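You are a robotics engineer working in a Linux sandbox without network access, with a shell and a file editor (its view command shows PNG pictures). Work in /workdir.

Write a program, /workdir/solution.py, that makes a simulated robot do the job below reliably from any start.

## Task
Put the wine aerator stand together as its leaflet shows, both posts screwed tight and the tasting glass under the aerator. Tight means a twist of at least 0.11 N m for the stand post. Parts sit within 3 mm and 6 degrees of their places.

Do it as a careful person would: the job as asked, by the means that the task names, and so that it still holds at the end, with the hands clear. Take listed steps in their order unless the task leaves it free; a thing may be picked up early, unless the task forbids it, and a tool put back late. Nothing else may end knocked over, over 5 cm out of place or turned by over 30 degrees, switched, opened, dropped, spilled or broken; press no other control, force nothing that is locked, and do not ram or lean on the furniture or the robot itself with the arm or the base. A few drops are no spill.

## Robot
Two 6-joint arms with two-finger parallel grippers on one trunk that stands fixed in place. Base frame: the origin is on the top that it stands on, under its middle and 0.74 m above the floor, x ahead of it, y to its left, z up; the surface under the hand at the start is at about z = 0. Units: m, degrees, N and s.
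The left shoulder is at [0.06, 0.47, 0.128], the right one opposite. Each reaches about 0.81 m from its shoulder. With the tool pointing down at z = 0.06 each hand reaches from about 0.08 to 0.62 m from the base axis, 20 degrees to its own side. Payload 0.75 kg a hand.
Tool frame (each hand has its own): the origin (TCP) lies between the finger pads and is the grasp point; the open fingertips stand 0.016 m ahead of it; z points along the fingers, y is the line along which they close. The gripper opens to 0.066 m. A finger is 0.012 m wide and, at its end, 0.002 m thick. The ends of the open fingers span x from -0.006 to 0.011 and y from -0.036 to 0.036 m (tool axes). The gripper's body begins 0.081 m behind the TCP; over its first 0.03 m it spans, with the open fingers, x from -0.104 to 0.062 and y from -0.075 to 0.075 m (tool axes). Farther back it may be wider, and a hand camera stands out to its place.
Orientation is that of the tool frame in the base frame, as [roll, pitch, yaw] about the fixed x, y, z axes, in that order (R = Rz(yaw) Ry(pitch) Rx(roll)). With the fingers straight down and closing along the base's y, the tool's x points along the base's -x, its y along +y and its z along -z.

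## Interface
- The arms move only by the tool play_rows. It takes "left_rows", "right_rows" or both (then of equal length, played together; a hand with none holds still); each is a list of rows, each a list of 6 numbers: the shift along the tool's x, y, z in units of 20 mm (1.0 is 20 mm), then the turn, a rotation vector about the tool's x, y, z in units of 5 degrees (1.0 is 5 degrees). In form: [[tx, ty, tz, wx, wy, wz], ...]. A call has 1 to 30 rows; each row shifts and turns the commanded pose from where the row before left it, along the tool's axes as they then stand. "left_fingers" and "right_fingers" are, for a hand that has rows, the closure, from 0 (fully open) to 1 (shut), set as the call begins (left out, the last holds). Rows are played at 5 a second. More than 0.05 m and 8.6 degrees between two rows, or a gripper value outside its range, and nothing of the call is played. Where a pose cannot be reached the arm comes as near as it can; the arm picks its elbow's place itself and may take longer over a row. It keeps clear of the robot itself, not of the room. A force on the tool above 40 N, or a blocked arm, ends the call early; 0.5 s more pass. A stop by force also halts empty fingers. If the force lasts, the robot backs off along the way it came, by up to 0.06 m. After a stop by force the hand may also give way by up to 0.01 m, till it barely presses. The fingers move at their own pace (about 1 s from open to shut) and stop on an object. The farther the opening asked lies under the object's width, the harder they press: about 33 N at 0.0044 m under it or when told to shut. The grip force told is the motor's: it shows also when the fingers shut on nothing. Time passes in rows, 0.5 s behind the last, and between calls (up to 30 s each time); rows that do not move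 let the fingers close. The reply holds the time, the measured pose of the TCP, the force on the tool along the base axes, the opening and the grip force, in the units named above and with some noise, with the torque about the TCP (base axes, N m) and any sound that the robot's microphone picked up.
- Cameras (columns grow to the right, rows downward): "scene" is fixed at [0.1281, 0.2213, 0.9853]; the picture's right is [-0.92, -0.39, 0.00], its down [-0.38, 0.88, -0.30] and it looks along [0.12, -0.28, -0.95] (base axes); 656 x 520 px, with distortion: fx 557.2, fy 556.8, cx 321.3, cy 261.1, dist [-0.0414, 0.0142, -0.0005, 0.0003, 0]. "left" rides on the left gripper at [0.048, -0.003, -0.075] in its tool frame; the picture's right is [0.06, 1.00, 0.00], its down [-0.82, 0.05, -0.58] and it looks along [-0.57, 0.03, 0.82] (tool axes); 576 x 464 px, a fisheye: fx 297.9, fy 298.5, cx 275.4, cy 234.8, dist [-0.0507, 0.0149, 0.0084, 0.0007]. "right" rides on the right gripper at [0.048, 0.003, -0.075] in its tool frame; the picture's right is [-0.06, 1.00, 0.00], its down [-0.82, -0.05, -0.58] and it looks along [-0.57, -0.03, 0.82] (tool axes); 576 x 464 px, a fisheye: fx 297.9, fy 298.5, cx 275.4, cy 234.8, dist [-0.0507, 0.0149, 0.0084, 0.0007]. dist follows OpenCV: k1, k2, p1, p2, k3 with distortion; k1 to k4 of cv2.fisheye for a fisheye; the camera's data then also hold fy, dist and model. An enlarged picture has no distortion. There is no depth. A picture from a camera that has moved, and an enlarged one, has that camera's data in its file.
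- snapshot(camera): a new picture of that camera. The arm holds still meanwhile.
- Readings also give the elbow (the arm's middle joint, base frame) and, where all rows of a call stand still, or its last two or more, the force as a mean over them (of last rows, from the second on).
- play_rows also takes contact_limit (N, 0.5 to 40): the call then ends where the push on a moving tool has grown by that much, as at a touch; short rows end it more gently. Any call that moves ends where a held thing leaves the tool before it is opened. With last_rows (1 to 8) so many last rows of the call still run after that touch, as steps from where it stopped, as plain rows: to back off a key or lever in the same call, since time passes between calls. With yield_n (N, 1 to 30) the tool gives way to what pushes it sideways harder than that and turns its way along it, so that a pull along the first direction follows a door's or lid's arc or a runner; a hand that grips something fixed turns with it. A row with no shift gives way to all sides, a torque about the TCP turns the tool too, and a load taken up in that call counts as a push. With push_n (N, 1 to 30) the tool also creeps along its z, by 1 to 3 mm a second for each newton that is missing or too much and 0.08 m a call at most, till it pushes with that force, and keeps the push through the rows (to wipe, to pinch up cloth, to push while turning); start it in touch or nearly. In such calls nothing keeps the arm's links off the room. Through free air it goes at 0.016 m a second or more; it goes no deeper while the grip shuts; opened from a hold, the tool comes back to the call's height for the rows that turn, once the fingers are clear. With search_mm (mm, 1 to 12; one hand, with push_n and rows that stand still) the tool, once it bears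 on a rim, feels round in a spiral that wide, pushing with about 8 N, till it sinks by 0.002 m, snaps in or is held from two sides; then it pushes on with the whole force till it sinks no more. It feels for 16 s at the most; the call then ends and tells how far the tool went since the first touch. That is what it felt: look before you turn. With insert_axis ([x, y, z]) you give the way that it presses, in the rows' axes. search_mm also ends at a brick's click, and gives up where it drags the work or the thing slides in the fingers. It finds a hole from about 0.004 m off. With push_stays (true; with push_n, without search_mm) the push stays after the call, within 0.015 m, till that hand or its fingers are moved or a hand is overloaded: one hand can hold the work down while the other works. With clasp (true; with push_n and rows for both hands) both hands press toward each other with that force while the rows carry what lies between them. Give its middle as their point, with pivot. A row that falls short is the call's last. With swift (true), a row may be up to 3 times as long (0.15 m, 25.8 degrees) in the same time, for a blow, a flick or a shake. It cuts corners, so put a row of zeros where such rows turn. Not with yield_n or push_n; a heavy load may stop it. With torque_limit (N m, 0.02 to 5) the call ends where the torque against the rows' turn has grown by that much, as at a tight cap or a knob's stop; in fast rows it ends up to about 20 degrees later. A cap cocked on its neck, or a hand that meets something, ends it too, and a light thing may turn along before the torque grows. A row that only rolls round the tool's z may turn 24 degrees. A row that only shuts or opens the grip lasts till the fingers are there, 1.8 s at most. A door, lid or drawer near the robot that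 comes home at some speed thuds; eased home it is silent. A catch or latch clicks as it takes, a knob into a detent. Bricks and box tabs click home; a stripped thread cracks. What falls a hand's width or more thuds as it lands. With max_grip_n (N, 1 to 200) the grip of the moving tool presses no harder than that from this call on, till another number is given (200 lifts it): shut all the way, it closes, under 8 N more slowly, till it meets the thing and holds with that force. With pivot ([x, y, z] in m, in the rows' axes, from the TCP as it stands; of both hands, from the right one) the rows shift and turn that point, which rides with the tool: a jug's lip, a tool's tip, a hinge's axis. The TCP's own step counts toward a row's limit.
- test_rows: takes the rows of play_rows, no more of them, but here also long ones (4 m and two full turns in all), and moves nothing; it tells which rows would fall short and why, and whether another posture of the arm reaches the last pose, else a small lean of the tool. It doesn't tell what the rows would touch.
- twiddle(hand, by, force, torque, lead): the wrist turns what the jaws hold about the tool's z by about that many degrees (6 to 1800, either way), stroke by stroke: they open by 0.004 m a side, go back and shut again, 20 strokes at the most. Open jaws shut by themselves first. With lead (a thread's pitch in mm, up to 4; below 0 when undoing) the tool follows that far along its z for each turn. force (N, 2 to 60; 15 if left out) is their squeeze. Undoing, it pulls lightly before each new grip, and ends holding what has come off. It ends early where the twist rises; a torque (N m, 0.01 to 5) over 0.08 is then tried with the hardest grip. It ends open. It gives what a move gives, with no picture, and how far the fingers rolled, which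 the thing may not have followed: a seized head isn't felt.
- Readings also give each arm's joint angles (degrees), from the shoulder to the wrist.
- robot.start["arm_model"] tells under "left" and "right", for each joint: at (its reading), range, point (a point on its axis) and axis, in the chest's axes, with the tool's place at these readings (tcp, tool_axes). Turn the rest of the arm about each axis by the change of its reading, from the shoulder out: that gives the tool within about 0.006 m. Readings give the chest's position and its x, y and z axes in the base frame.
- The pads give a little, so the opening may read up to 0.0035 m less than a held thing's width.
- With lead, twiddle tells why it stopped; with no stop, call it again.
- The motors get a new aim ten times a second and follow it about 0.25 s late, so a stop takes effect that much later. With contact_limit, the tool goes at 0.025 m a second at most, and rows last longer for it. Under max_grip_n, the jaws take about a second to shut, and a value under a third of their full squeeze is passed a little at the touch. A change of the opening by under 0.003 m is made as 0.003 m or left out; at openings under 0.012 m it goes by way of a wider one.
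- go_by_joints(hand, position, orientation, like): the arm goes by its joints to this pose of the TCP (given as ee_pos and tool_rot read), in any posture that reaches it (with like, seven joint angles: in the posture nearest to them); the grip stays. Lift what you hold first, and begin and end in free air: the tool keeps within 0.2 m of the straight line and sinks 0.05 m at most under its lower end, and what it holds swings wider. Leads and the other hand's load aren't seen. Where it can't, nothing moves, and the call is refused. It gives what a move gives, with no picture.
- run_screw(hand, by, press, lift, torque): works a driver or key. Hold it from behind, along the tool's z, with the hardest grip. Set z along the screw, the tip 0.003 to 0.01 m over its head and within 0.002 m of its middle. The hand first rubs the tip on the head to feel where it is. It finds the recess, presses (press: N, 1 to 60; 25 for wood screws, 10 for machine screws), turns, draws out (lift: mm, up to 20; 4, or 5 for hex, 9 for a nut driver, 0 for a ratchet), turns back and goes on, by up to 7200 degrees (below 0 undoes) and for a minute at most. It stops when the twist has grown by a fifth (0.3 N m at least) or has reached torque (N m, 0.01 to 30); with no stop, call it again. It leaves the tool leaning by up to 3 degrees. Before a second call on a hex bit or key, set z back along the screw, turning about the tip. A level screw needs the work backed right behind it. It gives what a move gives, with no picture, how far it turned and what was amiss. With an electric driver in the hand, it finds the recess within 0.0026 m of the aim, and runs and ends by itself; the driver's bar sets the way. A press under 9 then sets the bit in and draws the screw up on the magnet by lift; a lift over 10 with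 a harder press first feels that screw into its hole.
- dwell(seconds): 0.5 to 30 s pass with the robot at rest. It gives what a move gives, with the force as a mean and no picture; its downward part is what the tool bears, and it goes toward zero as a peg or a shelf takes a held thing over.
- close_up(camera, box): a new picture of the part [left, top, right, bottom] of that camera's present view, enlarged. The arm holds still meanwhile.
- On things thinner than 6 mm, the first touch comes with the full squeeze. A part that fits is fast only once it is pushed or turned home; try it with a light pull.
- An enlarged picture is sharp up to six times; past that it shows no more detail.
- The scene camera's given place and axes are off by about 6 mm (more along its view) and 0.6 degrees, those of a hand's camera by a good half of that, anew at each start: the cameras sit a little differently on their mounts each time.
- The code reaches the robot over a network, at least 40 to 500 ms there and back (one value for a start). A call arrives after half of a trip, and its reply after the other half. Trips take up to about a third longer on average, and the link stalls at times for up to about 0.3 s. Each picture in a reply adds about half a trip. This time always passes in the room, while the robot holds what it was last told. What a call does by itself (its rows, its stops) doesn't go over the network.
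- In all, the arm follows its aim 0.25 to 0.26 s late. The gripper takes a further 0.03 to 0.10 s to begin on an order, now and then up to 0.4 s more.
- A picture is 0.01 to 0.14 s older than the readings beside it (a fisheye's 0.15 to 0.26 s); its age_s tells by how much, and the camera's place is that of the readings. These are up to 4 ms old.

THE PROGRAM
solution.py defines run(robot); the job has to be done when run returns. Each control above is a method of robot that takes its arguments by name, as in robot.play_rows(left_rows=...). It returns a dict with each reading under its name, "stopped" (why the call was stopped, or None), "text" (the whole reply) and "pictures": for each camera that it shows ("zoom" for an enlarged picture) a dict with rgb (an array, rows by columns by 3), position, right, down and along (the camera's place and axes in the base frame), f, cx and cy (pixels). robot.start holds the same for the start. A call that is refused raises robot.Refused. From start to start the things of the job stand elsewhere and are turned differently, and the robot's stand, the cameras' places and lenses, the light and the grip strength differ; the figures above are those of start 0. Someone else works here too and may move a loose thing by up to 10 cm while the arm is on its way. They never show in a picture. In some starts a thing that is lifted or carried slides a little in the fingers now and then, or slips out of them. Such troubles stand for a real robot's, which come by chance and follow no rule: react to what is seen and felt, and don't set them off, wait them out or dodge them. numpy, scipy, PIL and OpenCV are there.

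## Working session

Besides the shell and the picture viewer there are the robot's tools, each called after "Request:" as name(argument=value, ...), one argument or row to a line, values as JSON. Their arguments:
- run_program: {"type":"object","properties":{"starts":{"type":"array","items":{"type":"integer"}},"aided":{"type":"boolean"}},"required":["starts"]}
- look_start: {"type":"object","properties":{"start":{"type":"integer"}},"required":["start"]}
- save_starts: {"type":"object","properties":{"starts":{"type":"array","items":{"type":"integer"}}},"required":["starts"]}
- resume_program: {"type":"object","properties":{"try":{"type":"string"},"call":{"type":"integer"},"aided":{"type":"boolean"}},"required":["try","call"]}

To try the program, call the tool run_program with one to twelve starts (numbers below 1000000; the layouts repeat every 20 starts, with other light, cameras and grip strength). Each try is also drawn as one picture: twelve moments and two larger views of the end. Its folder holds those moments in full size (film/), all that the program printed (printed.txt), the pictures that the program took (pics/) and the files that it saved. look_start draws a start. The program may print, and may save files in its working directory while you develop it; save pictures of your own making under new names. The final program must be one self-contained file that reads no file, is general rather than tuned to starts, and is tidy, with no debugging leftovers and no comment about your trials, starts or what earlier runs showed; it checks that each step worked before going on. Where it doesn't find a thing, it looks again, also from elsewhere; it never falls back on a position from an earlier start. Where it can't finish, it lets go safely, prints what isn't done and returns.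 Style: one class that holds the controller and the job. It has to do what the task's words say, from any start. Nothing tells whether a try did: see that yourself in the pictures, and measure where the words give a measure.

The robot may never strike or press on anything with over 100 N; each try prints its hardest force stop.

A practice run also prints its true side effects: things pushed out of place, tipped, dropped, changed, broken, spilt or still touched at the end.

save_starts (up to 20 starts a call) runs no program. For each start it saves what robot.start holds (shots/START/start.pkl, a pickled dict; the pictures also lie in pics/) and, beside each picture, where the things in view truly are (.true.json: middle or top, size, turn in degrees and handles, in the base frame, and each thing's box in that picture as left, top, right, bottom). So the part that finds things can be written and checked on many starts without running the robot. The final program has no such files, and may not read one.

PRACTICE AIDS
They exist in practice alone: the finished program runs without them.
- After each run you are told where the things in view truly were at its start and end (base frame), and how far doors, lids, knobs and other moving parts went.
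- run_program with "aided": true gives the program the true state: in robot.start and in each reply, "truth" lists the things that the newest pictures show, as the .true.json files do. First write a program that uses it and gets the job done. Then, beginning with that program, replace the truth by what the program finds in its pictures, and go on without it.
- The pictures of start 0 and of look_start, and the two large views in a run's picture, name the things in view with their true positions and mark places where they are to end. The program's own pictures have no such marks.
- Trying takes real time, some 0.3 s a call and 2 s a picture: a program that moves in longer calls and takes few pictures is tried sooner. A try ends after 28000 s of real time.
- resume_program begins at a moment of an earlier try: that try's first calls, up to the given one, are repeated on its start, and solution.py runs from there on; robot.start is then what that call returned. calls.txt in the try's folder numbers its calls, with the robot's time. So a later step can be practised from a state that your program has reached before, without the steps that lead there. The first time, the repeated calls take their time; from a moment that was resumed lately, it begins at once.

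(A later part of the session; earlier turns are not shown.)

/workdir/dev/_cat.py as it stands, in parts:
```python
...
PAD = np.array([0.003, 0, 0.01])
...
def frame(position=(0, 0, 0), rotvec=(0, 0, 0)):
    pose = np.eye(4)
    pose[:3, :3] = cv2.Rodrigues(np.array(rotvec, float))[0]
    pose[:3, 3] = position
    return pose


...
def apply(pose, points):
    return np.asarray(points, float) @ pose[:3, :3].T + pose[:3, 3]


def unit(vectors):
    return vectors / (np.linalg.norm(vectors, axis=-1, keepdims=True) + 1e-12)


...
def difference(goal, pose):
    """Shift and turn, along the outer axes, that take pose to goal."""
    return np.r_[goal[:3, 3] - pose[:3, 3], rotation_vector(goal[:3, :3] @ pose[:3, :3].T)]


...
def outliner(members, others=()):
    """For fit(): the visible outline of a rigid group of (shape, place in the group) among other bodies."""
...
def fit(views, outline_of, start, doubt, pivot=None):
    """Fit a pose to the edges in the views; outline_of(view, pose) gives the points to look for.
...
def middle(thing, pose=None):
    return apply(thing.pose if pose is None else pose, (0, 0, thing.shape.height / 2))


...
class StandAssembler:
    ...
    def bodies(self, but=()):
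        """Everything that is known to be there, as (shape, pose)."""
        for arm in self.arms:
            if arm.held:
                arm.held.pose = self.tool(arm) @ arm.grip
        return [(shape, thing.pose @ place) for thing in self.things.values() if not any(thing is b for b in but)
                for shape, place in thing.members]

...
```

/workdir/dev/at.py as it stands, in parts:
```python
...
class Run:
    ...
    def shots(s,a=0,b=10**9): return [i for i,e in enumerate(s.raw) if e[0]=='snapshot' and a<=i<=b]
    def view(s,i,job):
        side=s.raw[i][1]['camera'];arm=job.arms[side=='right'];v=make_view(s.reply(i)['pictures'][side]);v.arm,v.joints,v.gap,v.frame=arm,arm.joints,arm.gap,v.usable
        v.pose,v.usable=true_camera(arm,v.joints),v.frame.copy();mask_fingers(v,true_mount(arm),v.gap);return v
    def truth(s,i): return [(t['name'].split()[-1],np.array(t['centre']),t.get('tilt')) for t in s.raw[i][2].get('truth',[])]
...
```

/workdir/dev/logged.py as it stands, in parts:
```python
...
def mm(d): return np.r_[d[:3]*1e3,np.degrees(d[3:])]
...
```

```bash
cd /workdir && cat src/50_finding.py src/55_grasps.py && cat dev/logged.py dev/at.py dev/ed.py dev/build.py dev/main.py dev/mock.py dev/events.py dev/tries.py dev/show.py
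```

```text
# ---------------------------------------------------------------- finding things

def find_board(view):
    """The work board's pose from an overview: the rectangle with most green inside its border and least outside."""
    smooth = cv2.GaussianBlur(view.rgb, (0, 0), 1.5)
    redness = np.log((smooth[..., 0] + 8) / (smooth[..., 1] + 8))
    lit = smooth[..., 1] > 40
    green = np.clip((np.percentile(redness[lit], 3) + 0.12 - redness) / 0.04, 0, 1) * lit
    shape = SHAPES["board"]
    border = slab_outline(shape, np.array([0, 0, 1.0]))[::2]
    shifts = np.mgrid[0.15:0.55:0.008, -0.2:0.2:0.008, 0:1].reshape(3, -1).T
    best = (-1, None)
    for angle in np.radians(np.arange(-12, 13, 2)):
        inner, outer = (sample(green, project(view, shifts[:, None] + apply(spun(angle), border[:, 0] + k * border[:, 2])))
                        for k in (-0.01, 0.01))
        score = (inner - outer).mean(1)
        if score.max() > best[0]:
            best = score.max(), frame(shifts[score.argmax()]) @ spun(angle)
    return fit([view], outliner([(shape, np.eye(4))]), best[1], spread(0.005, 0, 0, 1))


def ground_height(board, points):
    on_board = np.all(np.abs(apply(inverse(board), points)[..., :2]) < SHAPES["board"].half, -1)
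    return on_board * SHAPES["board"].height


def grounded(shape, pose, board):
    """The pose raised or lowered until the shape touches the board or the table."""
    points = apply(pose, surface_points(shape))
    return raised(pose, np.max(ground_height(board, points) - points[:, 2]))


def corners_in(view, points):
    return np.int32(np.clip(project(view, points), -5000, 5000))


def patch_mask(view, pose, low, high):
    """Marks the pixels that show a level rectangle."""
    corners = [(low[0], low[1], 0), (high[0], low[1], 0), (high[0], high[1], 0), (low[0], high[1], 0)]
    border = apply(pose, np.vstack([np.linspace(a, b, 40) for a, b in zip(corners, corners[1:] + corners[:1])]))
    return cv2.fillPoly(np.zeros(view.usable.shape, np.uint8), [corners_in(view, border)], 1)


def clues(view, board, unexplained):
    """For each pixel, from 0 to 1: how little it looks like the mat or the table top behind it, and how red it is."""
    shades = np.log(cv2.GaussianBlur(view.rgb, (0, 0), 1.0) + 10)
    points = WORK_AREA.reshape(-1, 3).copy()
    points[:, 2] = ground_height(board, points)
    pixels, half = project(view, points), SHAPES["board"].half
    mat, foot = (patch_mask(view, raised(board, z), -half, half) for z in (SHAPES["board"].height, 0))
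    least = np.full(mat.shape, 99, np.float32)
    for chosen, area in (points[:, 2] > 0, mat), (points[:, 2] == 0, 1 - mat):
        colours = sample(shades, pixels[chosen & (sample(unexplained, pixels) > 0.99)])
        if len(colours) > 100:
            mean, scatter = np.median(colours, 0), np.eye(3) * 0.03 ** 2 + 0.3 ** 2
            for _ in range(4):
                far = np.sum((colours - mean) @ np.linalg.inv(scatter) * (colours - mean), 1)
                typical = colours[far <= np.percentile(far, 72)]
                mean, scatter = typical.mean(0), 1.8 * np.cov(typical.T) + np.eye(3) * 0.008 ** 2 + 0.07 ** 2
            far = np.sqrt(np.sum((shades - mean) @ np.linalg.inv(scatter) * (shades - mean), 2))
            least = np.where(area > 0, far, least)
    rim = cv2.dilate(mat | foot, np.ones((5, 5))) > cv2.erode(mat, np.ones((5, 5)))
    odd, red = ~rim * (least - 2) / 2.5, (shades[..., 0] - shades[..., 1] - 0.45) / 0.2
    return np.float32(np.clip(np.dstack([odd, red]), 0, 1))


def vote(views, board, bodies):
    """For each cell of the work area, layer by layer above the ground, how much of each clue the views see there.

    What shows one of the known bodies, or lies beyond the work area, has no say.
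    """
    cells = WORK_AREA + np.arange(0.5, 30)[:, None, None, None] * (0, 0, CELL)
    cells[..., 2] += ground_height(board, WORK_AREA)
    known = [apply(pose, surface_points(shape)) for shape, pose in bodies if shape.reach < 0.35]
    filled, weights = 0, 0.3
    for view in views:
        unexplained = view.usable * patch_mask(view, np.eye(4), (-0.01, -0.55), (board[0, 3] + 0.175, 0.55))
        for points in known:
            ahead = points[unit(apply(inverse(view.pose), points))[:, 2] > 0.3]
            if len(ahead):
                cv2.fillConvexPoly(unexplained, cv2.convexHull(corners_in(view, ahead)), 0)
        unexplained, pixels = cv2.erode(unexplained, np.ones((5, 5))), project(view, cells)
        weight = sample(unexplained, pixels) * 0.06 / np.sum((cells - view.pose[:3, 3]) ** 2, -1).clip(0.02, 0.2)
        filled = filled + weight[..., None] * sample(clues(view, board, unexplained), pixels)
        weights = weights + weight
    return np.float32(filled / weights[..., None])


def overlap(points, bodies):
    """The greatest share of the points that lies within one of the bodies."""
    shares = [distance_to(shape, apply(inverse(pose), points)) <= 0 if shape.round
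              else is_solid(shape, apply(inverse(pose), points)) for shape, pose in bodies]
    return np.mean(shares, 1).max()


def guesses(shape, tilt, perch, filled, board, bodies, count):
    """Poses with this tilt and height over the ground, clear of the bodies, at which the shape covers much that is filled, with little around."""
    surface = surface_points(shape)
    probes = np.random.default_rng(0).uniform(-0.02, 0.02, (6000, 3)) + np.resize(surface, (6000, 3))
    distances = distance_to(shape, probes)
    inside = probes[distances <= 0 if shape.round else is_solid(shape, probes)][:120]
    around = probes[(distances > 0.003) & (distances < 0.018)][:200]
    pad = int(shape.reach / CELL) + 6
    windows = sliding_window_view(np.pad(filled, ((0, 0), (pad, pad), (pad, pad))), filled.shape[1:], (1, 2))
    found = []
    for heading in [0] if shape.round and tilt % 180 == 0 else range(0, 360 if tilt else 180, 15):
        turn = spun(np.radians(heading)) @ frame(rotvec=(0, np.radians(tilt), 0)) @ frame((0, 0, -shape.height / 2))
        turn = raised(turn, perch - apply(turn, surface)[:, 2].min())
        means = []
        for points in apply(turn, inside), apply(turn, around):
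            x, y, z = np.int32(np.floor(points / CELL + (pad + 0.5, pad + 0.5, 0))).T
            keep = (z >= 0) & (z < len(filled))
            means.append(windows[z[keep], x[keep], y[keep]].mean(0))
        score = means[0] - 0.7 * means[1]
        peaks = (score == cv2.dilate(score, np.ones((9, 9)))) & (score > 0.02)
        found += [(value, frame(place) @ turn) for value, place in zip(score[peaks], WORK_AREA[peaks])]
    chosen = []
    for _, pose in sorted(found, key=lambda item: -item[0])[:300]:
        pose = raised(grounded(shape, pose, board), perch)
        if all(mismatch(shape, pose, other) > 0.4 * shape.reach for other in chosen) \
                and overlap(apply(pose, inside), bodies) < 0.12:
            chosen.append(pose)
            if len(chosen) == count:
                break
    return chosen


def mismatch(shape, pose, other):
    """How far the ends of a shape lie apart in two poses."""
    if shape.round:
        ends = np.array([(0, 0, 0), (0, 0, max(shape.height, shape.radius))])
        return np.linalg.norm(apply(pose, ends) - apply(other, ends), axis=1).max()
    ends = np.array([(0, side * shape.half[1], shape.height / 2) for side in (1, -1)])
    return min(np.linalg.norm(apply(pose, ends) - apply(other, order), axis=1).max() for order in (ends, ends[::-1]))


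def middle(thing, pose=None):
    return apply(thing.pose if pose is None else pose, (0, 0, thing.shape.height / 2))


def nearest(views, point, count):
    """The views that show a point from closest by."""
    return sorted(views, key=lambda view: np.linalg.norm(view.pose[:3, 3] - point)
                  - sample(view.usable, project(view, point[None]))[0])[:count]


def is_plumb(pose):
    return abs(pose[2, 2]) > 0.997


def levelled(pose, pivot):
    """The pose turned about a pivot until its z axis is plumb."""
    axis = pose[:3, 2]
    turn = np.cross(axis, (0, 0, np.sign(axis[2])))
    return displaced(pose, np.r_[0, 0, 0, unit(turn) * np.arcsin(np.linalg.norm(turn))], pivot)


# ---------------------------------------------------------------- grasps

def opening_for(thing):
    return min(HOLDS[thing.kind][0] + 0.018, OPEN)


def has_hold(arm, thing):
    return abs(arm.gap + 0.0015 - HOLDS[thing.kind][0]) < 0.004


def symmetries(shape):
    return np.array([spun(angle) for angle in np.radians(np.arange(0, 360, 5 if shape.round else 180))])


def holds_of(thing):
    """The different ways to hold a thing, as tool poses in its frame, and what speaks against each."""
    ways = [(shift, lean, roll) for shift in ([0] if thing.shape.round else [0, -0.03, 0.03])
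            for lean in range(0, 181, 10) for roll in (0, np.pi)]
    poses = [tool_pose((0, shift, HOLDS[thing.kind][1]), 90, lean) @ spun(roll) @ frame(-PAD) for shift, lean, roll in ways]
    return np.array(poses), np.array([8 * abs(shift) + 0.6 * np.sin(np.radians(lean)) ** 2 for shift, lean, _ in ways])


def backed_off(thing, pose, tools):
    """The tool poses drawn back along the fingers until these are clear of the thing."""
    points = apply(pose, surface_points(thing.shape))
    depth = np.sum(tools[..., :3, 3] * tools[..., :3, 2], -1) - (tools[..., :3, 2] @ points.T).min(-1)
    out = tools.copy()
    out[..., :3, 3] -= tools[..., :3, 2] * (depth[..., None] + 0.028)
    return out


def clearing(thing, pose, bodies):
    """How high a thing has to rise from a pose to be free of all around it."""
    heights = np.arange(0.028, 0.1, 0.006)
    free = room(np.array([raised(pose, height) for height in heights]), surface_points(thing.shape), bodies) > 0.012
    return heights[free.argmax()]


def awkwardness(joints):
    """What speaks against postures: a stretched arm sticks and slips, and a twisted wrist has little way left."""
    return (np.maximum(0.85 - joints[..., 2], 0) + 0.15 * joints[..., 3] ** 2 + 0.02 * joints[..., 5] ** 2
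            + np.maximum(0.6 - joints[..., 4], 0))


def grasp_costs(arm, thing, pose, tools, bodies):
    """What speaks against taking up or setting down a thing at a pose with the tool so; infinite if it cannot be done."""
    floors = [body for body in bodies if any(body[0] is SHAPES[kind] for kind in ("table", "board", "base"))]
    others = [body for body in bodies if not any(body is floor for floor in floors)]
    back, high = backed_off(thing, pose, tools), raised(tools, clearing(thing, pose, bodies))
    stops = np.array([tools, (tools + back) / 2, back, (tools + high) / 2, high])
    joints = joints_for(arm, stops.reshape(-1, 4, 4)).reshape(len(stops), -1, 6)
    costs = np.where(in_range(joints).all(0) & (tools[:, 2, 2] < 0.1), awkwardness(joints).max(0), np.inf)
    gap = opening_for(thing)
    for points, near, least, wanted in ((np.vstack(finger_points(gap)), floors, 0.001, 0.003),
                                        (GRIPPER_BODY, [*floors, (thing.shape, pose)], 0.005, 0.015)):
        left = np.isfinite(costs)
        space = room(tools[left], points, near)
        costs[left] += np.where(space < least, np.inf, np.maximum(1 - space / wanted, 0))
    space = np.full(len(tools), FAR)
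    for postures in joints:
        left = np.isfinite(costs) & (space > 0.003)
        if left.any():
            space[left] = np.minimum(space[left], arm_room(arm, postures[left], others, gap))
    return costs + np.where(space > 0.003, 2 * np.maximum(1 - space / 0.016, 0) ** 2, np.inf) + 2 * tools[:, 2, 1] ** 2


def grasp_table(arms, thing, pose, bodies):
    """For each arm and hold, the cost of the best grasp of a thing at a pose, and the tool's pose for it."""
    holds, faults = holds_of(thing)
    tools = pose @ symmetries(thing.shape)[None] @ holds[:, None]
    costs = np.array([grasp_costs(arm, thing, pose, tools.reshape(-1, 4, 4), bodies).reshape(tools.shape[:2])
                      for arm in arms])
    return SimpleNamespace(pose=pose, costs=costs.min(2) + faults / 2, tools=tools[np.arange(len(holds)), costs.argmin(2)])


def first_leg(tables):
    """The first move on the cheapest way from the first table's pose to the last one's: (table, arm, hold), cost."""
    costs = np.array([table.costs.ravel() for table in tables])
    both = costs[:, None] + costs[None]
    legs = both.min(2) + 1.5
    np.fill_diagonal(legs, np.inf)
    remaining = np.r_[np.full(len(tables) - 1, np.inf), 0]
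    for _ in range(3):
        remaining = np.minimum(remaining, (legs + remaining).min(1))
    stop = np.argmin(legs[0] + remaining)
    return (tables[stop], *np.unravel_index(both[0, stop].argmin(), tables[0].costs.shape)), (legs[0] + remaining)[stop]


def spare_poses(thing, board, bodies):
    """Poses on free patches all along the board in which a thing can be set down, to be taken up again another way."""
    bands = np.mgrid[-0.12:0.1:0.01, -0.315:0.315:0.01, 0:1].T.reshape(-1, 3)
    spots = apply(board, bands + (0, 0, SHAPES["board"].height))
    standing = [(shape, pose) for shape, pose in bodies if shape is not SHAPES["board"] and shape is not SHAPES["table"]]
    space = np.min([distance_to(shape, apply(inverse(pose), spots + (0, 0, z)))
                    for shape, pose in standing for z in (0.01, 0.07)], 0).clip(0, FAR) - 0.02 * spots[:, 0]
    best = [band[space[band].argmax()] for band in np.array_split(np.arange(len(spots)), 7)]
    turns = [] if thing.kind == "aerator" else [np.eye(4)] if thing.shape.round else [np.eye(4), spun(np.pi / 2)]
    if thing.kind in ("glass", "aerator", "post") and (tilt_of(thing.pose) > 30 or not turns):
        lying = frame(rotvec=(0, np.radians(RESTS[thing.kind][1][1][0]), 0))
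        turns += [spun(heading) @ lying for heading in np.arange(6) * np.pi / 3]
    poses = np.array([grounded(thing.shape, frame(spot) @ turn @ frame((0, 0, -thing.shape.height / 2)), board)
                      for spot in spots[best] for turn in turns])
    return list(poses[room(poses, surface_points(thing.shape), standing) > 0.012])


def rolled(arm, pose, roll):
    """The posture for a tool pose, turned about the fingers until the last joint stands at this angle."""
    for _ in range(3):
        pose = pose @ spun(roll - joints_for(arm, pose)[5])
    return joints_for(arm, pose)
import pickle
np.set_printoptions(precision=2,suppress=True,linewidth=170)
class Logged:
    def __init__(s,robot):
        s.r=robot;s.start=robot.start;s.Refused=robot.Refused;s.note=None;s.n=0;s.job=None;s.add('start',{},robot.start)
    def add(s,n,k,r):
        r=dict(r);s.last=r;s.n+=1
        if 'truth' in r: s.truth=r['truth']
        r['pictures']={c:dict(p,rgb=cv2.imencode('.png',p['rgb'],[cv2.IMWRITE_PNG_COMPRESSION,1])[1]) for c,p in r.get('pictures',{}).items()}
        with open('log.pkl','ab') as f: pickle.dump((n,k,r,s.note),f)
    def __getattr__(s,n):
        def f(**k):
            if s.job:
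                with open('states.pkl','ab') as f: pickle.dump((s.n-1,state_of(s.job)),f)
            r=getattr(s.r,n)(**k); s.add(n,k,r); return r
        return f
def mm(d): return np.r_[d[:3]*1e3,np.degrees(d[3:])]
def from_truth(job,start):
    n=0
    for t in start['truth']:
        k=t['name'].split()[-1];c=t['centre']
        if k=='board': job.things[k]=make_thing(k,frame((c[0],c[1],0)))
        elif k=='post': n+=1;job.things[f'post {n}']=make_thing(k,frame((c[0],c[1],.01)))
        elif k in SHAPES: job.things[k]=make_thing(k,frame((c[0],c[1],t['foot_top_z'][0])))
def spy(job,p,w=.08):
    v=make_view(job.robot.start['pictures']['scene']);c=project(v,np.array(p));w=w*v.focal[0]/np.linalg.norm(v.pose[:3,3]-p)
    return job.robot.close_up(camera='scene',box=[int(c[0]-w*1.26),int(c[1]-w),int(c[0]+w*1.26),int(c[1]+w)])
def zoom(job,arm,p,w=.04):
    v=make_view(job.robot.start['pictures'][arm.side]);v.pose=true_camera(arm,arm.joints);c=project(v,np.array(p));w=w*v.focal[0]/np.linalg.norm(v.pose[:3,3]-p)
    w=min(w,200);c=np.clip(c,(w*1.24+1,w+1),(575-w*1.24,463-w))
    return job.robot.close_up(camera=arm.side,box=[int(c[0]-w*1.24),int(c[1]-w),int(c[0]+w*1.24),int(c[1]+w)])
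def state_of(job):
    name=lambda t:next((n for n,x in job.things.items() if x is t),None)
    return dict(things={n:(t.kind,t.pose) for n,t in job.things.items()},arms=[dict(vars(a),held=name(a.held)) for a in job.arms],
                rest={k:v for k,v in vars(job).items() if k not in('robot','arms','things','holders')},holders=[(next(k for k in SHAPES if SHAPES[k] is sh),p) for sh,p in job.holders])
def restore(job,st):
    job.things={n:make_thing(*v) for n,v in st['things'].items()};job.arms=[SimpleNamespace(**dict(a,held=job.things.get(a['held']))) for a in st['arms']]
    vars(job).update(st['rest']);job.holders=[(SHAPES[k],p) for k,p in st['holders']];return job
"""helpers to rebuild a job and its views at a logged call"""
from lib import *
exec(open('/workdir/dev/logged.py').read())
class Run:
    def __init__(s,run):
        s.raw=[];s.states={}
        with open(f'/workdir/runs/{run}/log.pkl','rb') as f:
            while True:
                try: s.raw.append(pickle.load(f))
                except EOFError: break
        with open(f'/workdir/runs/{run}/states.pkl','rb') as f:
            while True:
                try: n,st=pickle.load(f);s.states[n]=st
                except EOFError: break
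    def reply(s,i):
        r=dict(s.raw[i][2]);r['pictures']={c:dict(p,rgb=cv2.imdecode(p['rgb'],1)) for c,p in r['pictures'].items()};return r
    def job(s,i):
        """state after call i was processed"""
        return restore(StandAssembler(SimpleNamespace(start=s.reply(0))),pickle.loads(pickle.dumps(s.states[min(i,max(s.states))])))
    def shots(s,a=0,b=10**9): return [i for i,e in enumerate(s.raw) if e[0]=='snapshot' and a<=i<=b]
    def view(s,i,job):
        side=s.raw[i][1]['camera'];arm=job.arms[side=='right'];v=make_view(s.reply(i)['pictures'][side]);v.arm,v.joints,v.gap,v.frame=arm,arm.joints,arm.gap,v.usable
        v.pose,v.usable=true_camera(arm,v.joints),v.frame.copy();mask_fingers(v,true_mount(arm),v.gap);return v
    def truth(s,i): return [(t['name'].split()[-1],np.array(t['centre']),t.get('tilt')) for t in s.raw[i][2].get('truth',[])]
    def draw(s,i,sc=1.5,crop=None,only=None):
        job=s.job(i);v=s.view(i,job);job.bodies()
        return overlay(v,[(outliner(t.members,job.bodies(but=[t])),t.pose) for n,t in job.things.items() if not only or n in only],sc,crop)
if __name__=='__main__':
    R=Run(sys.argv[1]);ims=[]
    for n in map(int,sys.argv[2:]):
        i=R.shots(0,n)[-1];ims.append(R.draw(i,1.3));print(i,[(k,c,t) for k,c,t in R.truth(i) if k in('post','base')])
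    montage(ims,'/workdir/v/a.png',2,1)
"""from ed import rep; rep(file_prefix, old, new)"""
import glob
def rep(prefix,a,b,n=1):
    f=glob.glob(f'/workdir/src/{prefix}*.py')[0];s=open(f).read()
    assert s.count(a)==n,(s.count(a),a)
    open(f,'w').write(s.replace(a,b))
def swap(prefix,start,end,new):
    """replace from start up to (not including) end"""
    f=glob.glob(f'/workdir/src/{prefix}*.py')[0];s=open(f).read()
    assert s.count(start)==1,(s.count(start),start)
    a=s.index(start);b=s.index(end,a+1) if end else len(s)
    open(f,'w').write(s[:a]+new+s[b:])
"""build.py [experiment.py]: src/*.py (+ logging wrapper + experiment) -> solution.py"""
import sys,glob
src=''.join(open(f).read() for f in sorted(glob.glob('/workdir/src/*.py')))
if len(sys.argv)>1:
    src+='\n'+open('/workdir/dev/logged.py').read()+'\n'+open(sys.argv[1]).read()
open('/workdir/solution.py','w').write(src)
compile(src,'solution.py','exec')
def run(robot):
    robot=Logged(robot);robot.job=StandAssembler(robot);robot.job.work()
    print(*[l[:110] for l in open("debug.txt") if "TROUBLE" in l][:6],sep="")
"""mock.py first step [noise]: kinematic dry run of the job on the layouts"""
from t11 import *
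import traceback
class Mock(StandAssembler):
    log=None
    def say(s,*a):
        if a[0]=='PLAN': s.log.append(f"{a[1][:3]} {a[2]}{a[3]:.0f}"+('' if a[5] is True else f' via {a[5][0][:2]}/{a[5][1]:.0f}')+f' {a[4]-1.5:.1f}')
        if a[0]=='TROUBLE': s.log.append(f'!!{a[1]}');s.bad+=1
        if s.bad>2: raise KeyboardInterrupt
    def play(s,arm,rows,**o): return {'stopped':None}
    def follow(s,arm,path,stride,**o):
        fine=np.vstack([np.linspace(a,b,max(2,int(np.abs(a-b).max()/.02)+2)) for a,b in zip([arm.joints,*path],path)])
        near=[t for t in s.things.values() if t is not arm.held and t is not s.target]
        bod=[(sh,t.pose@pl) for t in near for sh,pl in t.members if t.kind not in('board','base')]
        r=arm_room(arm,fine,bod,arm.gap).min()
        if r<.002 and s.target.kind!='strainer': s.log.append(f'(touch {r*1e3:.0f})')
        if not in_range(fine).all(): s.log.append(f'(range {np.degrees(fine[~in_range(fine)][-1]).round()})')
        arm.joints=np.array(path[-1])
    def set_gap(s,arm,gap,**o):
        arm.gap=gap or HOLDS[s.target.kind][0]-.0015
    def pick(s,arm,name,tool): s.target=s.things[name];super().pick(arm,name,tool)
    def screw(s,name): s.target=s.things[name];super().screw(name)
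    def look(s,arm): return None
    def track(s,*a,**k): return True
    def track_stand(s,*a,**k): pass
    def track_held(s,arm,view):
        if s.noise and not getattr(arm.held,'slid',0):
            arm.held.slid=1;arm.grip=displaced(arm.grip,np.r_[s.rng.normal(size=3)*(.001,0,.001),0,s.rng.normal()*.025,0],PAD)
        s.bodies()
    def twist(s,arm,d,sink): arm.joints=arm.joints+np.radians([0,0,0,0,0,d]);return .1
    def stroke(s,arm,end,f): arm.joints=np.r_[arm.joints[:5],end];return True
    def lower(s,arm,goal): s.slide(arm,goal);return 0
    def take_stock(s): pass
    def look_again(s): s.things.update(s.all)
def mock(s,seed=0,move=()):
    w=world(s);job=Mock(SimpleNamespace(start=w.robot.start,Refused=OSError));job.things=w.things;job.all=dict(w.things);job.holders=[(t.shape,t.pose) for t in w.things.values() if t.kind in('post','bridge')];job.log=[];job.bad=0;job.target=None
    job.noise=seed>0;rng=job.rng=np.random.default_rng(seed*100+s)
    for arm in job.arms:
        if seed: arm.errors=rng.normal(size=(5,6))*ERROR_SIZES*[[.5],[.8],[.5],[0],[0]]
        arm.joints=job.own_side(arm,PARKED)
    for n in move:
        th=job.things[n]
        for _ in range(99):
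            a=rng.uniform(0,6.3);P=grounded(th.shape,frame(np.r_[np.cos(a),np.sin(a),0]*rng.uniform(.04,.1))@th.pose,job.things['board'].pose)
            if abs(P[2,3]-th.pose[2,3])<.001 and room(P[None],surface_points(th.shape),[b for b in job.obstacles(but=[th]) if b[0] is not SHAPES['board'] and b[0] is not SHAPES['table']])[0]>.012: th.pose=P;break
    return job
if __name__=='__main__':
  import builtins
  seed=int(sys.argv[3]) if len(sys.argv)>3 else 0
  for s in (range(int(sys.argv[1]),20,int(sys.argv[2])) if ',' not in sys.argv[1] else map(int,sys.argv[1].strip(',').split(','))):
    job=mock(s,seed,('dish','glass','aerator','strainer') if seed>=10 else ());t0=time.time()
    try: job.do_steps()
    except KeyboardInterrupt: pass
    except Exception as e: job.log.append('CRASH '+traceback.format_exc()[-300:])
    print(f"{s:2} {time.time()-t0:.0f}s {'ok' if len(job.placed)==7 else 'FAIL'}",' | '.join(job.log),flush=True)
"""events.py runs...: slides (truth vs tool), drops, moved things, from aided logs"""
from at import *
np.set_printoptions(precision=0)
KEY={'dish':'dish','glass':'glass','bridge':'bridge','aerator':'aerator','strainer':'strainer','post':'post','base':'base'}
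for run in sys.argv[1:]:
    R=Run(run);last={};out=[];prev=None;touched=set()
    for i,e in enumerate(R.raw):
        st=R.states.get(i) or R.states[max(R.states)]
        held=[(a['side'],a['held']) for a in st['arms'] if a['held']]
        for _,n in held: touched.add(n.split()[-1])
        if e[2].get('stopped'): out.append(f"[{i}] STOP {held} {e[2]['stopped'][11:60]} z={e[2][[k for k in e[1] if k.endswith('rows')][0][:-5]+'_ee_pos'][2]:.3f}")
        if e[2].get('sound') or 'microphone' in e[2].get('text','') : out.append(f"[{i}] SOUND {e[2].get('sound')}")
        if e[0]!='snapshot' and i: continue
        for k,c,t in R.truth(i):
            if k in KEY and k!='post':
                if k in last and k not in touched and np.linalg.norm(c-last[k][1])>.012: out.append(f'[{last[k][0]}-{i}] MOVED {k} {(c-last[k][1])*1e3}')
                last[k]=i,c
                if not any(n.endswith(k) for _,n in held): touched.discard(k)
        if held and i:
            job=R.job(i);a=job.arms[held[0][0]=='right'];m=middle(a.held,job.tool(a)@a.grip)
            cs=[c for k,c,t in R.truth(i) if k==a.held.kind]
            if cs:
                d=min((c-m for c in cs),key=np.linalg.norm)*1e3
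                if prev is None or prev[0]!=held or np.linalg.norm(d-prev[1])>4:
                    if abs(d[2])>4: out.append(f'[{i}] OFF {held} {d}')
                prev=held,d
        else: prev=None
    print(run,*out[:14],sep='\n   ')
import sys,re,glob
"""attempt counts per placement"""
for run in sys.argv[1:]:
    out=[];prev=''
    for l in open(f'/workdir/runs/{run}/debug.txt'):
        w=l.split()
        if w[1]=='PLAN': out.append([w[2][:3]+re.search(r' ([LR]) ',l)[1],0,int(w[0][1:-1]),0])
        if w[1]=='lower' and prev!='lower' and out: out[-1][1]+=1
        if w[1]=='stroke': out[-1][3]+=1
        if w[0][0]=='[' and w[0][-1]==']': prev=w[1]
    print(run,' '.join(f'{a}:{b}'+(f's{s}' if s else '') for a,b,c,s in out))
import sys,re
"""show.py run [from] [to] [-a]: compact debug log"""
a=[x for x in sys.argv[1:] if x!='-a'];lo=int(a[1]) if len(a)>1 else 0;hi=int(a[2]) if len(a)>2 else 10**9
for l in open(f'/workdir/runs/{a[0]}/debug.txt'):
    m=re.match(r'\[(\d+)\]',l)
    if m: n=int(m[1])
    if lo<=n<=hi and('-a' in sys.argv or re.search('PLAN|TROUBLE|wide|DONE',l)): print(re.sub(r'\s+',' ',l))
```

```bash
cd /workdir/dev && python3 tries.py 021_start{0,1,5,8,9,11,12,16} && python3 show.py 021_start5 | head -30 && cat lib.py && python3 events.py 021_start{0,1,5,8,9,11,12,16}
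```

```text
021_start0 firL:1s4 secL:5s4 disL:1 glaR:1 briR:1 aerR:1 strR:1
021_start1 firL:2s4 secL:1s4 disR:1 glaL:1 glaR:1 briR:1 aerR:1 strR:1
021_start5 firL:8 firL:0
021_start8 firL:1s4 secL:1s4 disL:1 glaL:1 briR:1 aerL:1 strR:1
021_start9 firL:2s4 secL:2s4 disR:1 disR:1 glaL:1 briR:1 aerR:2 aerR:2 aerR:1 aerR:1 aerR:0 aerR:1 aerR:1 aerR:1 aerR:1 aerR:1 aerR:1 aerR:1 aerR:1 aerR:1 aerR:1 aerR:0
021_start11 firL:1s4 secL:1s4 disL:1 glaL:0 glaL:1 briR:1 aerR:2 aerL:1 strR:2
021_start12 firL:1s4 secL:7s4 disR:0 disR:1 disR:1 glaL:1 glaR:1 briR:1 aerR:5 strR:1
021_start16 firL:1s4 secL:2s4 disL:1 glaR:1 glaR:0 glaR:1 glaR:1 briR:1 aerL:4 aerL:1 aerR:2 strR:1
[39] PLAN first post L 20.0 1.61 True 
[189] TROUBLE the first post does not go into its seat 
[194] TROUBLE the post cannot be made out in the fingers 
[236] PLAN first post L 0.0 1.86 True 
[253] stand wide 0.34 161 [-12.74 5.23 0. 0. 0. -5.71] 
[253] TROUBLE the post cannot be made out in the fingers 
[258] TROUBLE the post cannot be made out in the fingers 
[263] TROUBLE the post cannot be made out in the fingers 
[268] TROUBLE the post cannot be made out in the fingers 
[273] TROUBLE the post cannot be made out in the fingers 
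[278] TROUBLE the post cannot be made out in the fingers 
[283] TROUBLE the post cannot be made out in the fingers 
[288] TROUBLE the post cannot be made out in the fingers 
[293] TROUBLE the post cannot be made out in the fingers 
[298] TROUBLE the post cannot be made out in the fingers 
[303] TROUBLE the post cannot be made out in the fingers 
[308] TROUBLE the post cannot be made out in the fingers 
[313] TROUBLE the post cannot be made out in the fingers 
[318] TROUBLE the post cannot be made out in the fingers 
[323] TROUBLE the post cannot be made out in the fingers 
[328] TROUBLE the post cannot be made out in the fingers 
[333] TROUBLE the post cannot be made out in the fingers 
[338] TROUBLE the post cannot be made out in the fingers 
[343] TROUBLE the post cannot be made out in the fingers 
[348] TROUBLE the post cannot be made out in the fingers 
[353] TROUBLE the post cannot be made out in the fingers 
import sys,glob; sys.path.insert(0,'/workdir/dev'); sys.path.insert(0,'/workdir')
import json,pickle,time
from base import load
from m import montage
exec(compile(''.join(open(f).read() for f in sorted(glob.glob('/workdir/src/*.py'))),'/workdir/dev/_cat.py','exec'))
open('/workdir/dev/_cat.py','w').write(''.join(open(f).read() for f in sorted(glob.glob('/workdir/src/*.py'))))
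np.set_printoptions(precision=2,suppress=True,linewidth=170)
def pic(f):
    p=json.load(open(f+'.json'));p['rgb']=cv2.imread(f+'.png')[...,::-1].copy();return p
def overlay(v,items,sc=1,crop=None):
    im=cv2.resize(v.rgb.astype(np.uint8),None,fx=sc,fy=sc,interpolation=cv2.INTER_CUBIC);allp=[]
    for of,T in items:
        o=of(v,T)
        if not len(o): continue
        o,p,n,_=trace(v,o,T,T[:3,3])
        if not len(o): continue
        off,st=find_edges(v,p,n,o[:,3],3);w=(st*np.exp(-.5*(off/.7)**2)).max(1);allp.append(p)
        for q,ww in zip(p,w): cv2.circle(im,tuple(int(x) for x in np.round(((q+.5)*sc-.5)*16)),16,(0,255,0) if ww>.2 else (0,60,255),-1,cv2.LINE_AA,4)
    if crop and allp:
        c=((np.vstack(allp).min(0)+np.vstack(allp).max(0))/2*sc).astype(int);x=np.clip(c[0]-crop//2,0,max(0,im.shape[1]-crop));y=np.clip(c[1]-crop//2,0,max(0,im.shape[0]-crop))
        im=im[y:y+crop,x:x+crop]
    return im
def lying(c,tilt,az,h):
    T=spun(np.radians(az))@frame(rotvec=(0,np.radians(tilt),0));T[:3,3]=np.array(c)-T[:3,2]*h/2;return T
def replay(path):
    """job + survey views from a logged run"""
    L=load(path+'/log.pkl');job=StandAssembler(SimpleNamespace(start=L[0][2]));views=[]
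    for e in L[1:]:
        if e[0]=='play_rows': job.take_readings(e[2])
        elif e[0]=='snapshot' and e[1]['camera']!='scene':
            arm=job.arms[e[1]['camera']=='right'];v=make_view(e[2]['pictures'][arm.side]);v.arm,v.joints,v.gap,v.frame=arm,arm.joints,arm.gap,v.usable;v.note=e[3];views.append(v)
    job.things['board']=make_thing('board',find_board(make_view(L[0][2]['pictures']['scene'])).pose)
    job.calibrate(views[:12],.02);job.calibrate(views[:12],0)
    return job,views,L
def mm(d): return np.r_[d[:3]*1e3,np.degrees(d[3:])]
021_start0
021_start1
   [387] OFF [('left', 'glass')] [-5.  0. -5.]
021_start5
   [51] OFF [('left', 'first post')] [-12.   6. -15.]
   [181-193] MOVED base [ 11. 215.  90.]
   [193] OFF [('left', 'first post')] [ 20. -17.  56.]
   [193-200] MOVED base [-21.  58. -90.]
   [248-252] MOVED base [-13.   5.   0.]
021_start8
021_start9
   [748] STOP [('right', 'aerator')] row 13 (right hand): the held thing left the tool z=0.153
   [1259] OFF [('right', 'aerator')] [ 1. 11. 12.]
021_start11
   [368-373] MOVED glass [ 3. 62.  0.]
021_start12
   [425] STOP [('right', 'dish')] row 9 (right hand): the held thing left the tool; z=0.181
021_start16
   [404] STOP [] row 2 (right hand): the force on the tool passed  z=0.036
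```

```bash
cd /workdir/dev && python3 show.py 021_start5 39 100 -a | head -90; python3 - <<'E'
from at import *
R=Run('021_start5')
for i in range(58,95):
    e=R.raw[i]
    if e[0]=='play_rows':
        r=e[2];print(i,len(e[1]['left_rows']),np.round(np.sum(e[1]['left_rows'],0)[:3]*20,1),np.array(r['left_ee_pos'])*1e3,r['left_ft_force'])
    else: print(i,e[0],[(k,c*1e3,t) for k,c,t in R.truth(i) if k in('post','base')])
E
```

```text
[39] track aerator 0.63 1259 [ 0.08 -0.2 0.65 0. 0. 0. ] 
[39] track bridge 0.69 1071 [ 0. -0.02 0.13 0. -0. -0.02] 
[39] track base 0.58 1452 [ 0.05 -0.02 -0.13 0. 0. 0. ] 
[39] track block 0.68 736 [-0.13 -0.09 0.56 -0. 0. 0.07] 
[39] track post 0.66 1240 [ 0.14 -0.23 0.3 0. 0. 0. ] 
[39] track post 0.62 941 [0.12 0.04 0.16 0. 0. 0. ] 
[39] track strainer 0.6 1131 [0.03 0.03 0.36 0. 0. 0. ] 
[39] track dish 0.52 723 [ 0.06 -0.32 0.4 0. 0. 0. ] 
[39] track glass 0.42 1098 [ 0.24 -0.25 0.42 0. 0. 0. ] 
[39] SEAT first post [ 90.36 232.92 -15.88] 0.0 0.84 
[39] PLAN first post L 20.0 1.61 True 
[43] track post 0.6 225 [ 0.31 0.22 -0.12 0. 0. 0. ] 
[48] at grasp [ 0.06 0.29 -0.51 -0.11 0.04 0.08] 
[49] gap 0.0207 
[52] held 1 0.39 179 [-1.5 0.27 0.98 -0.17 -0.92 0.06] 
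[56] stand 0.38 122 [0. 0.03 0. 0. 0. 0.12] 
[56] held 1 0.36 179 [ 0.07 -0.1 -0.12 0.08 0.11 -0.03] 
[59] stand 0.38 122 [ 0.05 0.17 0. -0. -0. -0.03] 
[59] held 1 0.38 180 [ 1.4 0.59 -0.46 -0.32 0.75 0.11] 
[60] line [ 0.28 -0.95 22.88] 
[61] line [-0.64 0.68 22.63] 
[62] line [ 0.32 1.29 18.77] 
[63] line [ 0.47 0.95 18.74] 
[64] line [-0.06 1.55 18.82] 
[65] line [ 0.1 1.73 18.74] 
[66] line [ 1.35 -0.56 18.83] 
[67] line [ 1.74 -2. 18.76] 
[68] line [ 0.13 -1.43 23.22] 
[69] line [-0.37 -0.42 22.12] 
[70] line [-1. -0.78 18.9 ] 
[71] line [-0.56 -0.91 18.91] 
[72] line [-0.77 0.32 19.07] 
[73] line [-0.43 1.29 18.8 ] 
[74] line [-0.19 0.91 18.8 ] 
[75] line [ 1.89 -2.42 18.98] 
[76] lower 16.2 [ 1.16 -1.55 18.99] 
[77] lower 13.5 [ 0.99 -1.55 18.99] 
[80] stand 0.39 119 [ 0.09 -0.31 0. -0. -0. -0.18] 
[80] held 1 0.37 177 [-2.06 -0.42 0.31 0.17 -0.69 -0.05] 
[81] line [-0.37 0.97 22.12] 
[82] line [-0.36 1.07 22.02] 
[83] line [ 0.46 -0.3 19.07] 
[84] line [ 0.93 -1.16 19.08] 
[85] line [-0.55 0.77 19.17] 
[86] line [-1.16 1.37 19.13] 
[87] line [-0.27 0.29 19.07] 
[88] line [ 0.65 -0.94 19.05] 
[89] line [ 0.03 0.17 19.22] 
[90] line [-0.04 0.09 20.05] 
[91] line [ 0.32 -0.79 19. ] 
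[92] line [ 0.65 -1.23 19.05] 
[93] line [ 0.05 0.26 19.45] 
[94] line [-0.39 0.29 21.31] 
[95] line [ 1.11 -0.77 19.24] 
[96] line [ 1.08 -1.34 19.16] 
[97] lower 16.4 [ 1.12 -2. 19.34] 
[98] lower 13.6 [ 1.96 -3. 19.31] 
58 snapshot [('post', array([324., -65., 105.]), 2), ('post', array([414., 255.,  84.]), 0), ('base', array([324.,   0.,  24.]), 0)]
59 2 [ 1.8  3.  -3.9] [333.  -46.8 152.3] [8.5, -16.1, 1.2]
60 2 [3.1 0.6 4. ] [332.2 -45.5 152.1] [3.6, -7.9, -2.2]
61 3 [ 3.   1.1 15.7] [333.5 -44.9 148.3] [-0.7, -0.2, 2.2]
62 2 [ 1.2 -2.4  5.1] [333.5 -44.9 148.2] [1.8, -3.3, 10.1]
63 3 [-5.4 -1.5 -9.2] [333.6 -45.2 148.5] [-4.0, 10.4, -2.5]
64 2 [-0.5 -1.3 -9.4] [333.6 -45.1 148.4] [3.4, -4.5, -3.1]
65 2 [-0.4 -0.9  1.1] [333.8 -46.5 148.2] [8.0, -12.2, 2.5]
66 2 [0.9 1.9 3.3] [333.9 -47.3 148. ] [7.4, -11.9, 4.1]
67 2 [-1.3 -0.2  1.5] [332.8 -47.1 152.6] [-6.3, 13.2, -6.2]
68 2 [5.2 1.  6.1] [332.7 -46.3 151.6] [0.1, 1.7, 0.5]
69 2 [0.7 0.6 4.3] [332.4 -46.5 148.4] [2.0, -0.2, 4.3]
70 2 [1.1 1.  4.3] [332.7 -46.7 148.4] [1.7, -0.6, 6.1]
71 3 [-4.2  0.1 -9.4] [332.9 -46.2 148.7] [-5.7, 11.7, -4.5]
72 2 [ 0.2 -0.2 -8.9] [332.9 -45.4 148.4] [6.6, -12.0, 3.8]
73 2 [ 0.3 -0.1  1.9] [332.9 -45.3 148.3] [7.3, -13.1, 3.8]
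74 3 [ 3.9  0.5 16.8] [334.  -47.4 148.2] [0.4, -2.7, 6.9]
75 2 [-1.7 -0.3 -2.2] [333.5 -47.  148.3] [-5.5, 10.4, 0.4]
76 2 [4.  0.9 7. ] [333.5 -46.9 148.3] [-4.2, 8.3, 5.3]
77 5 [ -6.2  -0.8 -15.5] [333.  -45.9 148.8] [-6.2, 12.0, -5.0]
78 1 [0. 0. 0.] [333.  -45.9 148.8] [-5.9, 10.9, -4.6]
79 snapshot [('post', array([324., -63., 104.]), 0), ('post', array([414., 255.,  84.]), 0), ('base', array([324.,   0.,  24.]), 0)]
80 2 [-0.9 -0.5 -5.2] [332.6 -45.4 151.6] [-5.9, 10.6, -6.3]
81 2 [ 1.6 -0.2 -1.2] [332.6 -45.3 151.5] [3.3, -5.0, 1.1]
82 2 [ 0.4 -0.   4.2] [333.  -46.1 148.4] [5.5, -9.3, 3.9]
83 2 [1.3 0.  3.8] [333.  -46.  148.2] [6.0, -9.5, 6.3]
84 2 [-0.9 -0.2  0.8] [332.5 -45.8 148.7] [-3.6, 8.8, -3.4]
85 2 [ 0.1 -0.2 -8.7] [332.1 -45.3 148.7] [6.9, -11.3, 3.8]
86 2 [-0.5 -1.7  1.6] [332.7 -45.7 148.5] [7.2, -11.6, 3.5]
87 2 [0.8 0.1 4.1] [333.1 -46.2 148.3] [6.7, -10.2, 6.6]
88 2 [-1.5 -0.2  2.2] [332.6 -46.  148.6] [-4.4, 10.1, -3.5]
89 2 [-0.5  2.3 -1.8] [332.7 -46.4 149.5] [-6.3, 12.5, -5.3]
90 2 [-0.2  0.  -6.8] [333.1 -46.7 148.4] [6.8, -12.0, 1.2]
91 2 [1.8 0.2 3.7] [333.1 -46.5 148.3] [6.6, -12.0, 4.0]
92 2 [-1. -0.  3.] [332.7 -45.5 148.8] [-5.5, 11.2, -5.1]
93 2 [-0.7 -2.4 -1.3] [332.6 -46.1 150.8] [-7.3, 12.8, -5.0]
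94 2 [-0.8 -0.1 -6.7] [333.6 -46.8 148.6] [5.7, -10.6, 0.5]
```

```bash
cd /workdir/dev && cat > t16.py <<'E'
from at import *
def multi(R,i):
    job=R.job(i);st=R.job(i-1);v=R.view(i,job);arm=v.arm
    if not arm.held: return
    arm.grip=st.arms[arm.side=='right'].grip
    thing,tool=arm.held,job.tool(arm)
    of=outliner(thing.members,job.bodies(but=[thing]));axes=np.kron(np.eye(2),tool[:3,:3]);out=[];t0=time.time()
    down=-tool[2,:3]*(1,0,1);down=tool[:3,:3]@unit(down)
    for sh in (0,.007,.014,.021):
        doubt=np.diag([0.002,0.0004,0.002,*np.radians([0.7,3,0.7])])
        f=fit([v],of,frame(down*sh)@tool@arm.grip,axes@doubt,apply(tool,PAD));d=mm(axes.T@difference(f.pose,tool@arm.grip))
        out.append(f'{f.score:.2f}/{f.count} {d[0]:.0f},{d[2]:.0f},{d[4]:.0f}')
    cs=[c for k,c,t in R.truth(i) if k==thing.kind];m=middle(thing,tool@arm.grip)
    print(i,thing.kind,' | '.join(out),'true',(min((c-m for c in cs),key=np.linalg.norm)*1e3).round() if cs else None,f'{time.time()-t0:.2f}s')
for run in sys.argv[1:]:
    R=Run(run);print(run);last=None;n=0
    for i in R.shots(40,700):
        st=R.states.get(i)
        h=[a['held'] for a in st['arms'] if a['held']]
        n=n+1 if h==last else 0;last=h
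        if h and n<3 and any(a['held'] for a in R.states[i-1]['arms']): multi(R,i)
E
python3 t16.py 021_start5 021_start1 021_start12 2>&1 | head -70
```

```text
021_start5
51 post 0.43/178 -1,3,-2 | 0.65/179 4,14,0 | 0.65/179 4,14,0 | 0.65/179 4,14,0 true [-11.   6. -16.] 0.17s
55 post 0.36/178 0,-0,0 | 0.66/178 6,13,1 | 0.67/179 6,13,1 | 0.67/179 6,13,1 true [ -9.   6. -16.] 0.17s
58 post 0.41/181 2,2,1 | 0.68/179 8,13,2 | 0.68/179 8,13,2 | 0.49/177 8,19,1 true [ -9.   6. -16.] 0.17s
248 post 0.56/100 -3,1,-1 | 0.56/104 -3,1,-1 | 0.32/103 -4,13,-1 | 0.30/107 -8,21,-4 true [-13.   6.  -1.] 0.15s
252 post 0.08/145 5,-2,3 | 0.07/156 3,7,1 | 0.06/164 -7,14,-4 | 0.12/173 -12,20,-5 true [-3. -1.  1.] 0.19s
257 post 0.07/157 14,-3,7 | 0.04/158 1,7,1 | 0.06/163 -7,14,-4 | 0.11/172 -13,20,-6 true [-4. -4.  1.] 0.17s
Traceback (most recent call last):
  File "/workdir/dev/t16.py", line 19, in <module>
    h=[a['held'] for a in st['arms'] if a['held']]
                          ~~^^^^^^^^
TypeError: 'NoneType' object is not subscriptable
```

```bash
cd /workdir/dev && python3 show.py 021_start5 186 260 -a | grep -v line | head -50; python3 at.py 021_start5 181 193 248 252
```

```text
[187] lower 16.1 [ 0.19 -0.52 19.07] 
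[188] lower 13.4 [ 2.22 -2.71 18.83] 
[189] TROUBLE the first post does not go into its seat 
[194] held 1 0.0697 144 [ 2.16 0.23 -1.09 -0.14 2.03 0.05] 
[194] held 4 0.0704 150 [10.07 -0.16 -3.59 0.11 7.52 -0.05] 
[194] TROUBLE the post cannot be made out in the fingers 
[236] track aerator 0.6 1124 [5.76 2.59 0.25 0. 0. 0. ] 
[236] track base 0.0001 1176 [ 0.02 -0.05 -0. -0. -0. -0. ] 
[236] track block 0.62 652 [ 1.3 0.99 -0. 0. -0. -0.3 ] 
[236] track bridge 0.63 1010 [ 0.45 0.42 0.55 0. -0. -0.22] 
[236] track dish 0.52 789 [ 4.71 1.56 -0.4 0. 0. 0. ] 
[236] track glass 0.4 1067 [4.45 1.66 0.57 0. 0. 0. ] 
[236] track post 0.55 741 [ 3.91 -0.24 0.35 0. 0. 0. ] 
[236] track strainer 0.56 1136 [0.4 0.97 0.27 0. 0. 0. ] 
[236] SEAT first post [ 67.07 -20.23 -16.15] 0.0 -41.31 
[236] PLAN first post L 0.0 1.86 True 
[240] track post 0.46 224 [-0.29 0.43 -0.11 0. 0. 0. ] 
[245] at grasp [ 0.83 -0.13 1.09 -0.04 -0.13 0.13] 
[246] gap 0.0211 
[249] held 1 0.56 102 [-2.86 -1.22 0.72 0.69 -1.45 0.01] 
[253] stand 0.0202 174 [-0.94 -0.78 0. -0. -0. 0.22] 
[253] stand wide 0.34 161 [-12.74 5.23 0. 0. 0. -5.71] 
[253] held 1 0.0724 148 [ 3.37 -0.38 -0.18 0.08 1.94 -0. ] 
[253] held 4 0.13 139 [-21.89 0.5 -4.19 -0.2 -8.86 -0.03] 
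[253] TROUBLE the post cannot be made out in the fingers 
[258] held 1 0.0375 154 [ 4.72 -0.03 0.09 -0.04 1.37 0. ] 
[258] held 4 0.1 135 [-21.34 0.25 -5.66 -0.11 -9.08 -0.02] 
[258] TROUBLE the post cannot be made out in the fingers 
181 [('post', array([ 0.32, -0.06,  0.1 ]), 1), ('post', array([0.41, 0.26, 0.08]), 0), ('base', array([ 0.32, -0.  ,  0.02]), 0)]
193 [('post', array([0.29, 0.29, 0.15]), 94), ('post', array([0.41, 0.26, 0.08]), 0), ('base', array([0.33, 0.21, 0.11]), 94)]
248 [('post', array([0.27, 0.32, 0.1 ]), 0), ('post', array([0.42, 0.26, 0.11]), 1), ('base', array([0.31, 0.27, 0.02]), 0)]
252 [('post', array([0.26, 0.33, 0.1 ]), 0), ('post', array([0.36, 0.22, 0.13]), 26), ('base', array([0.3 , 0.28, 0.02]), 0)]
```

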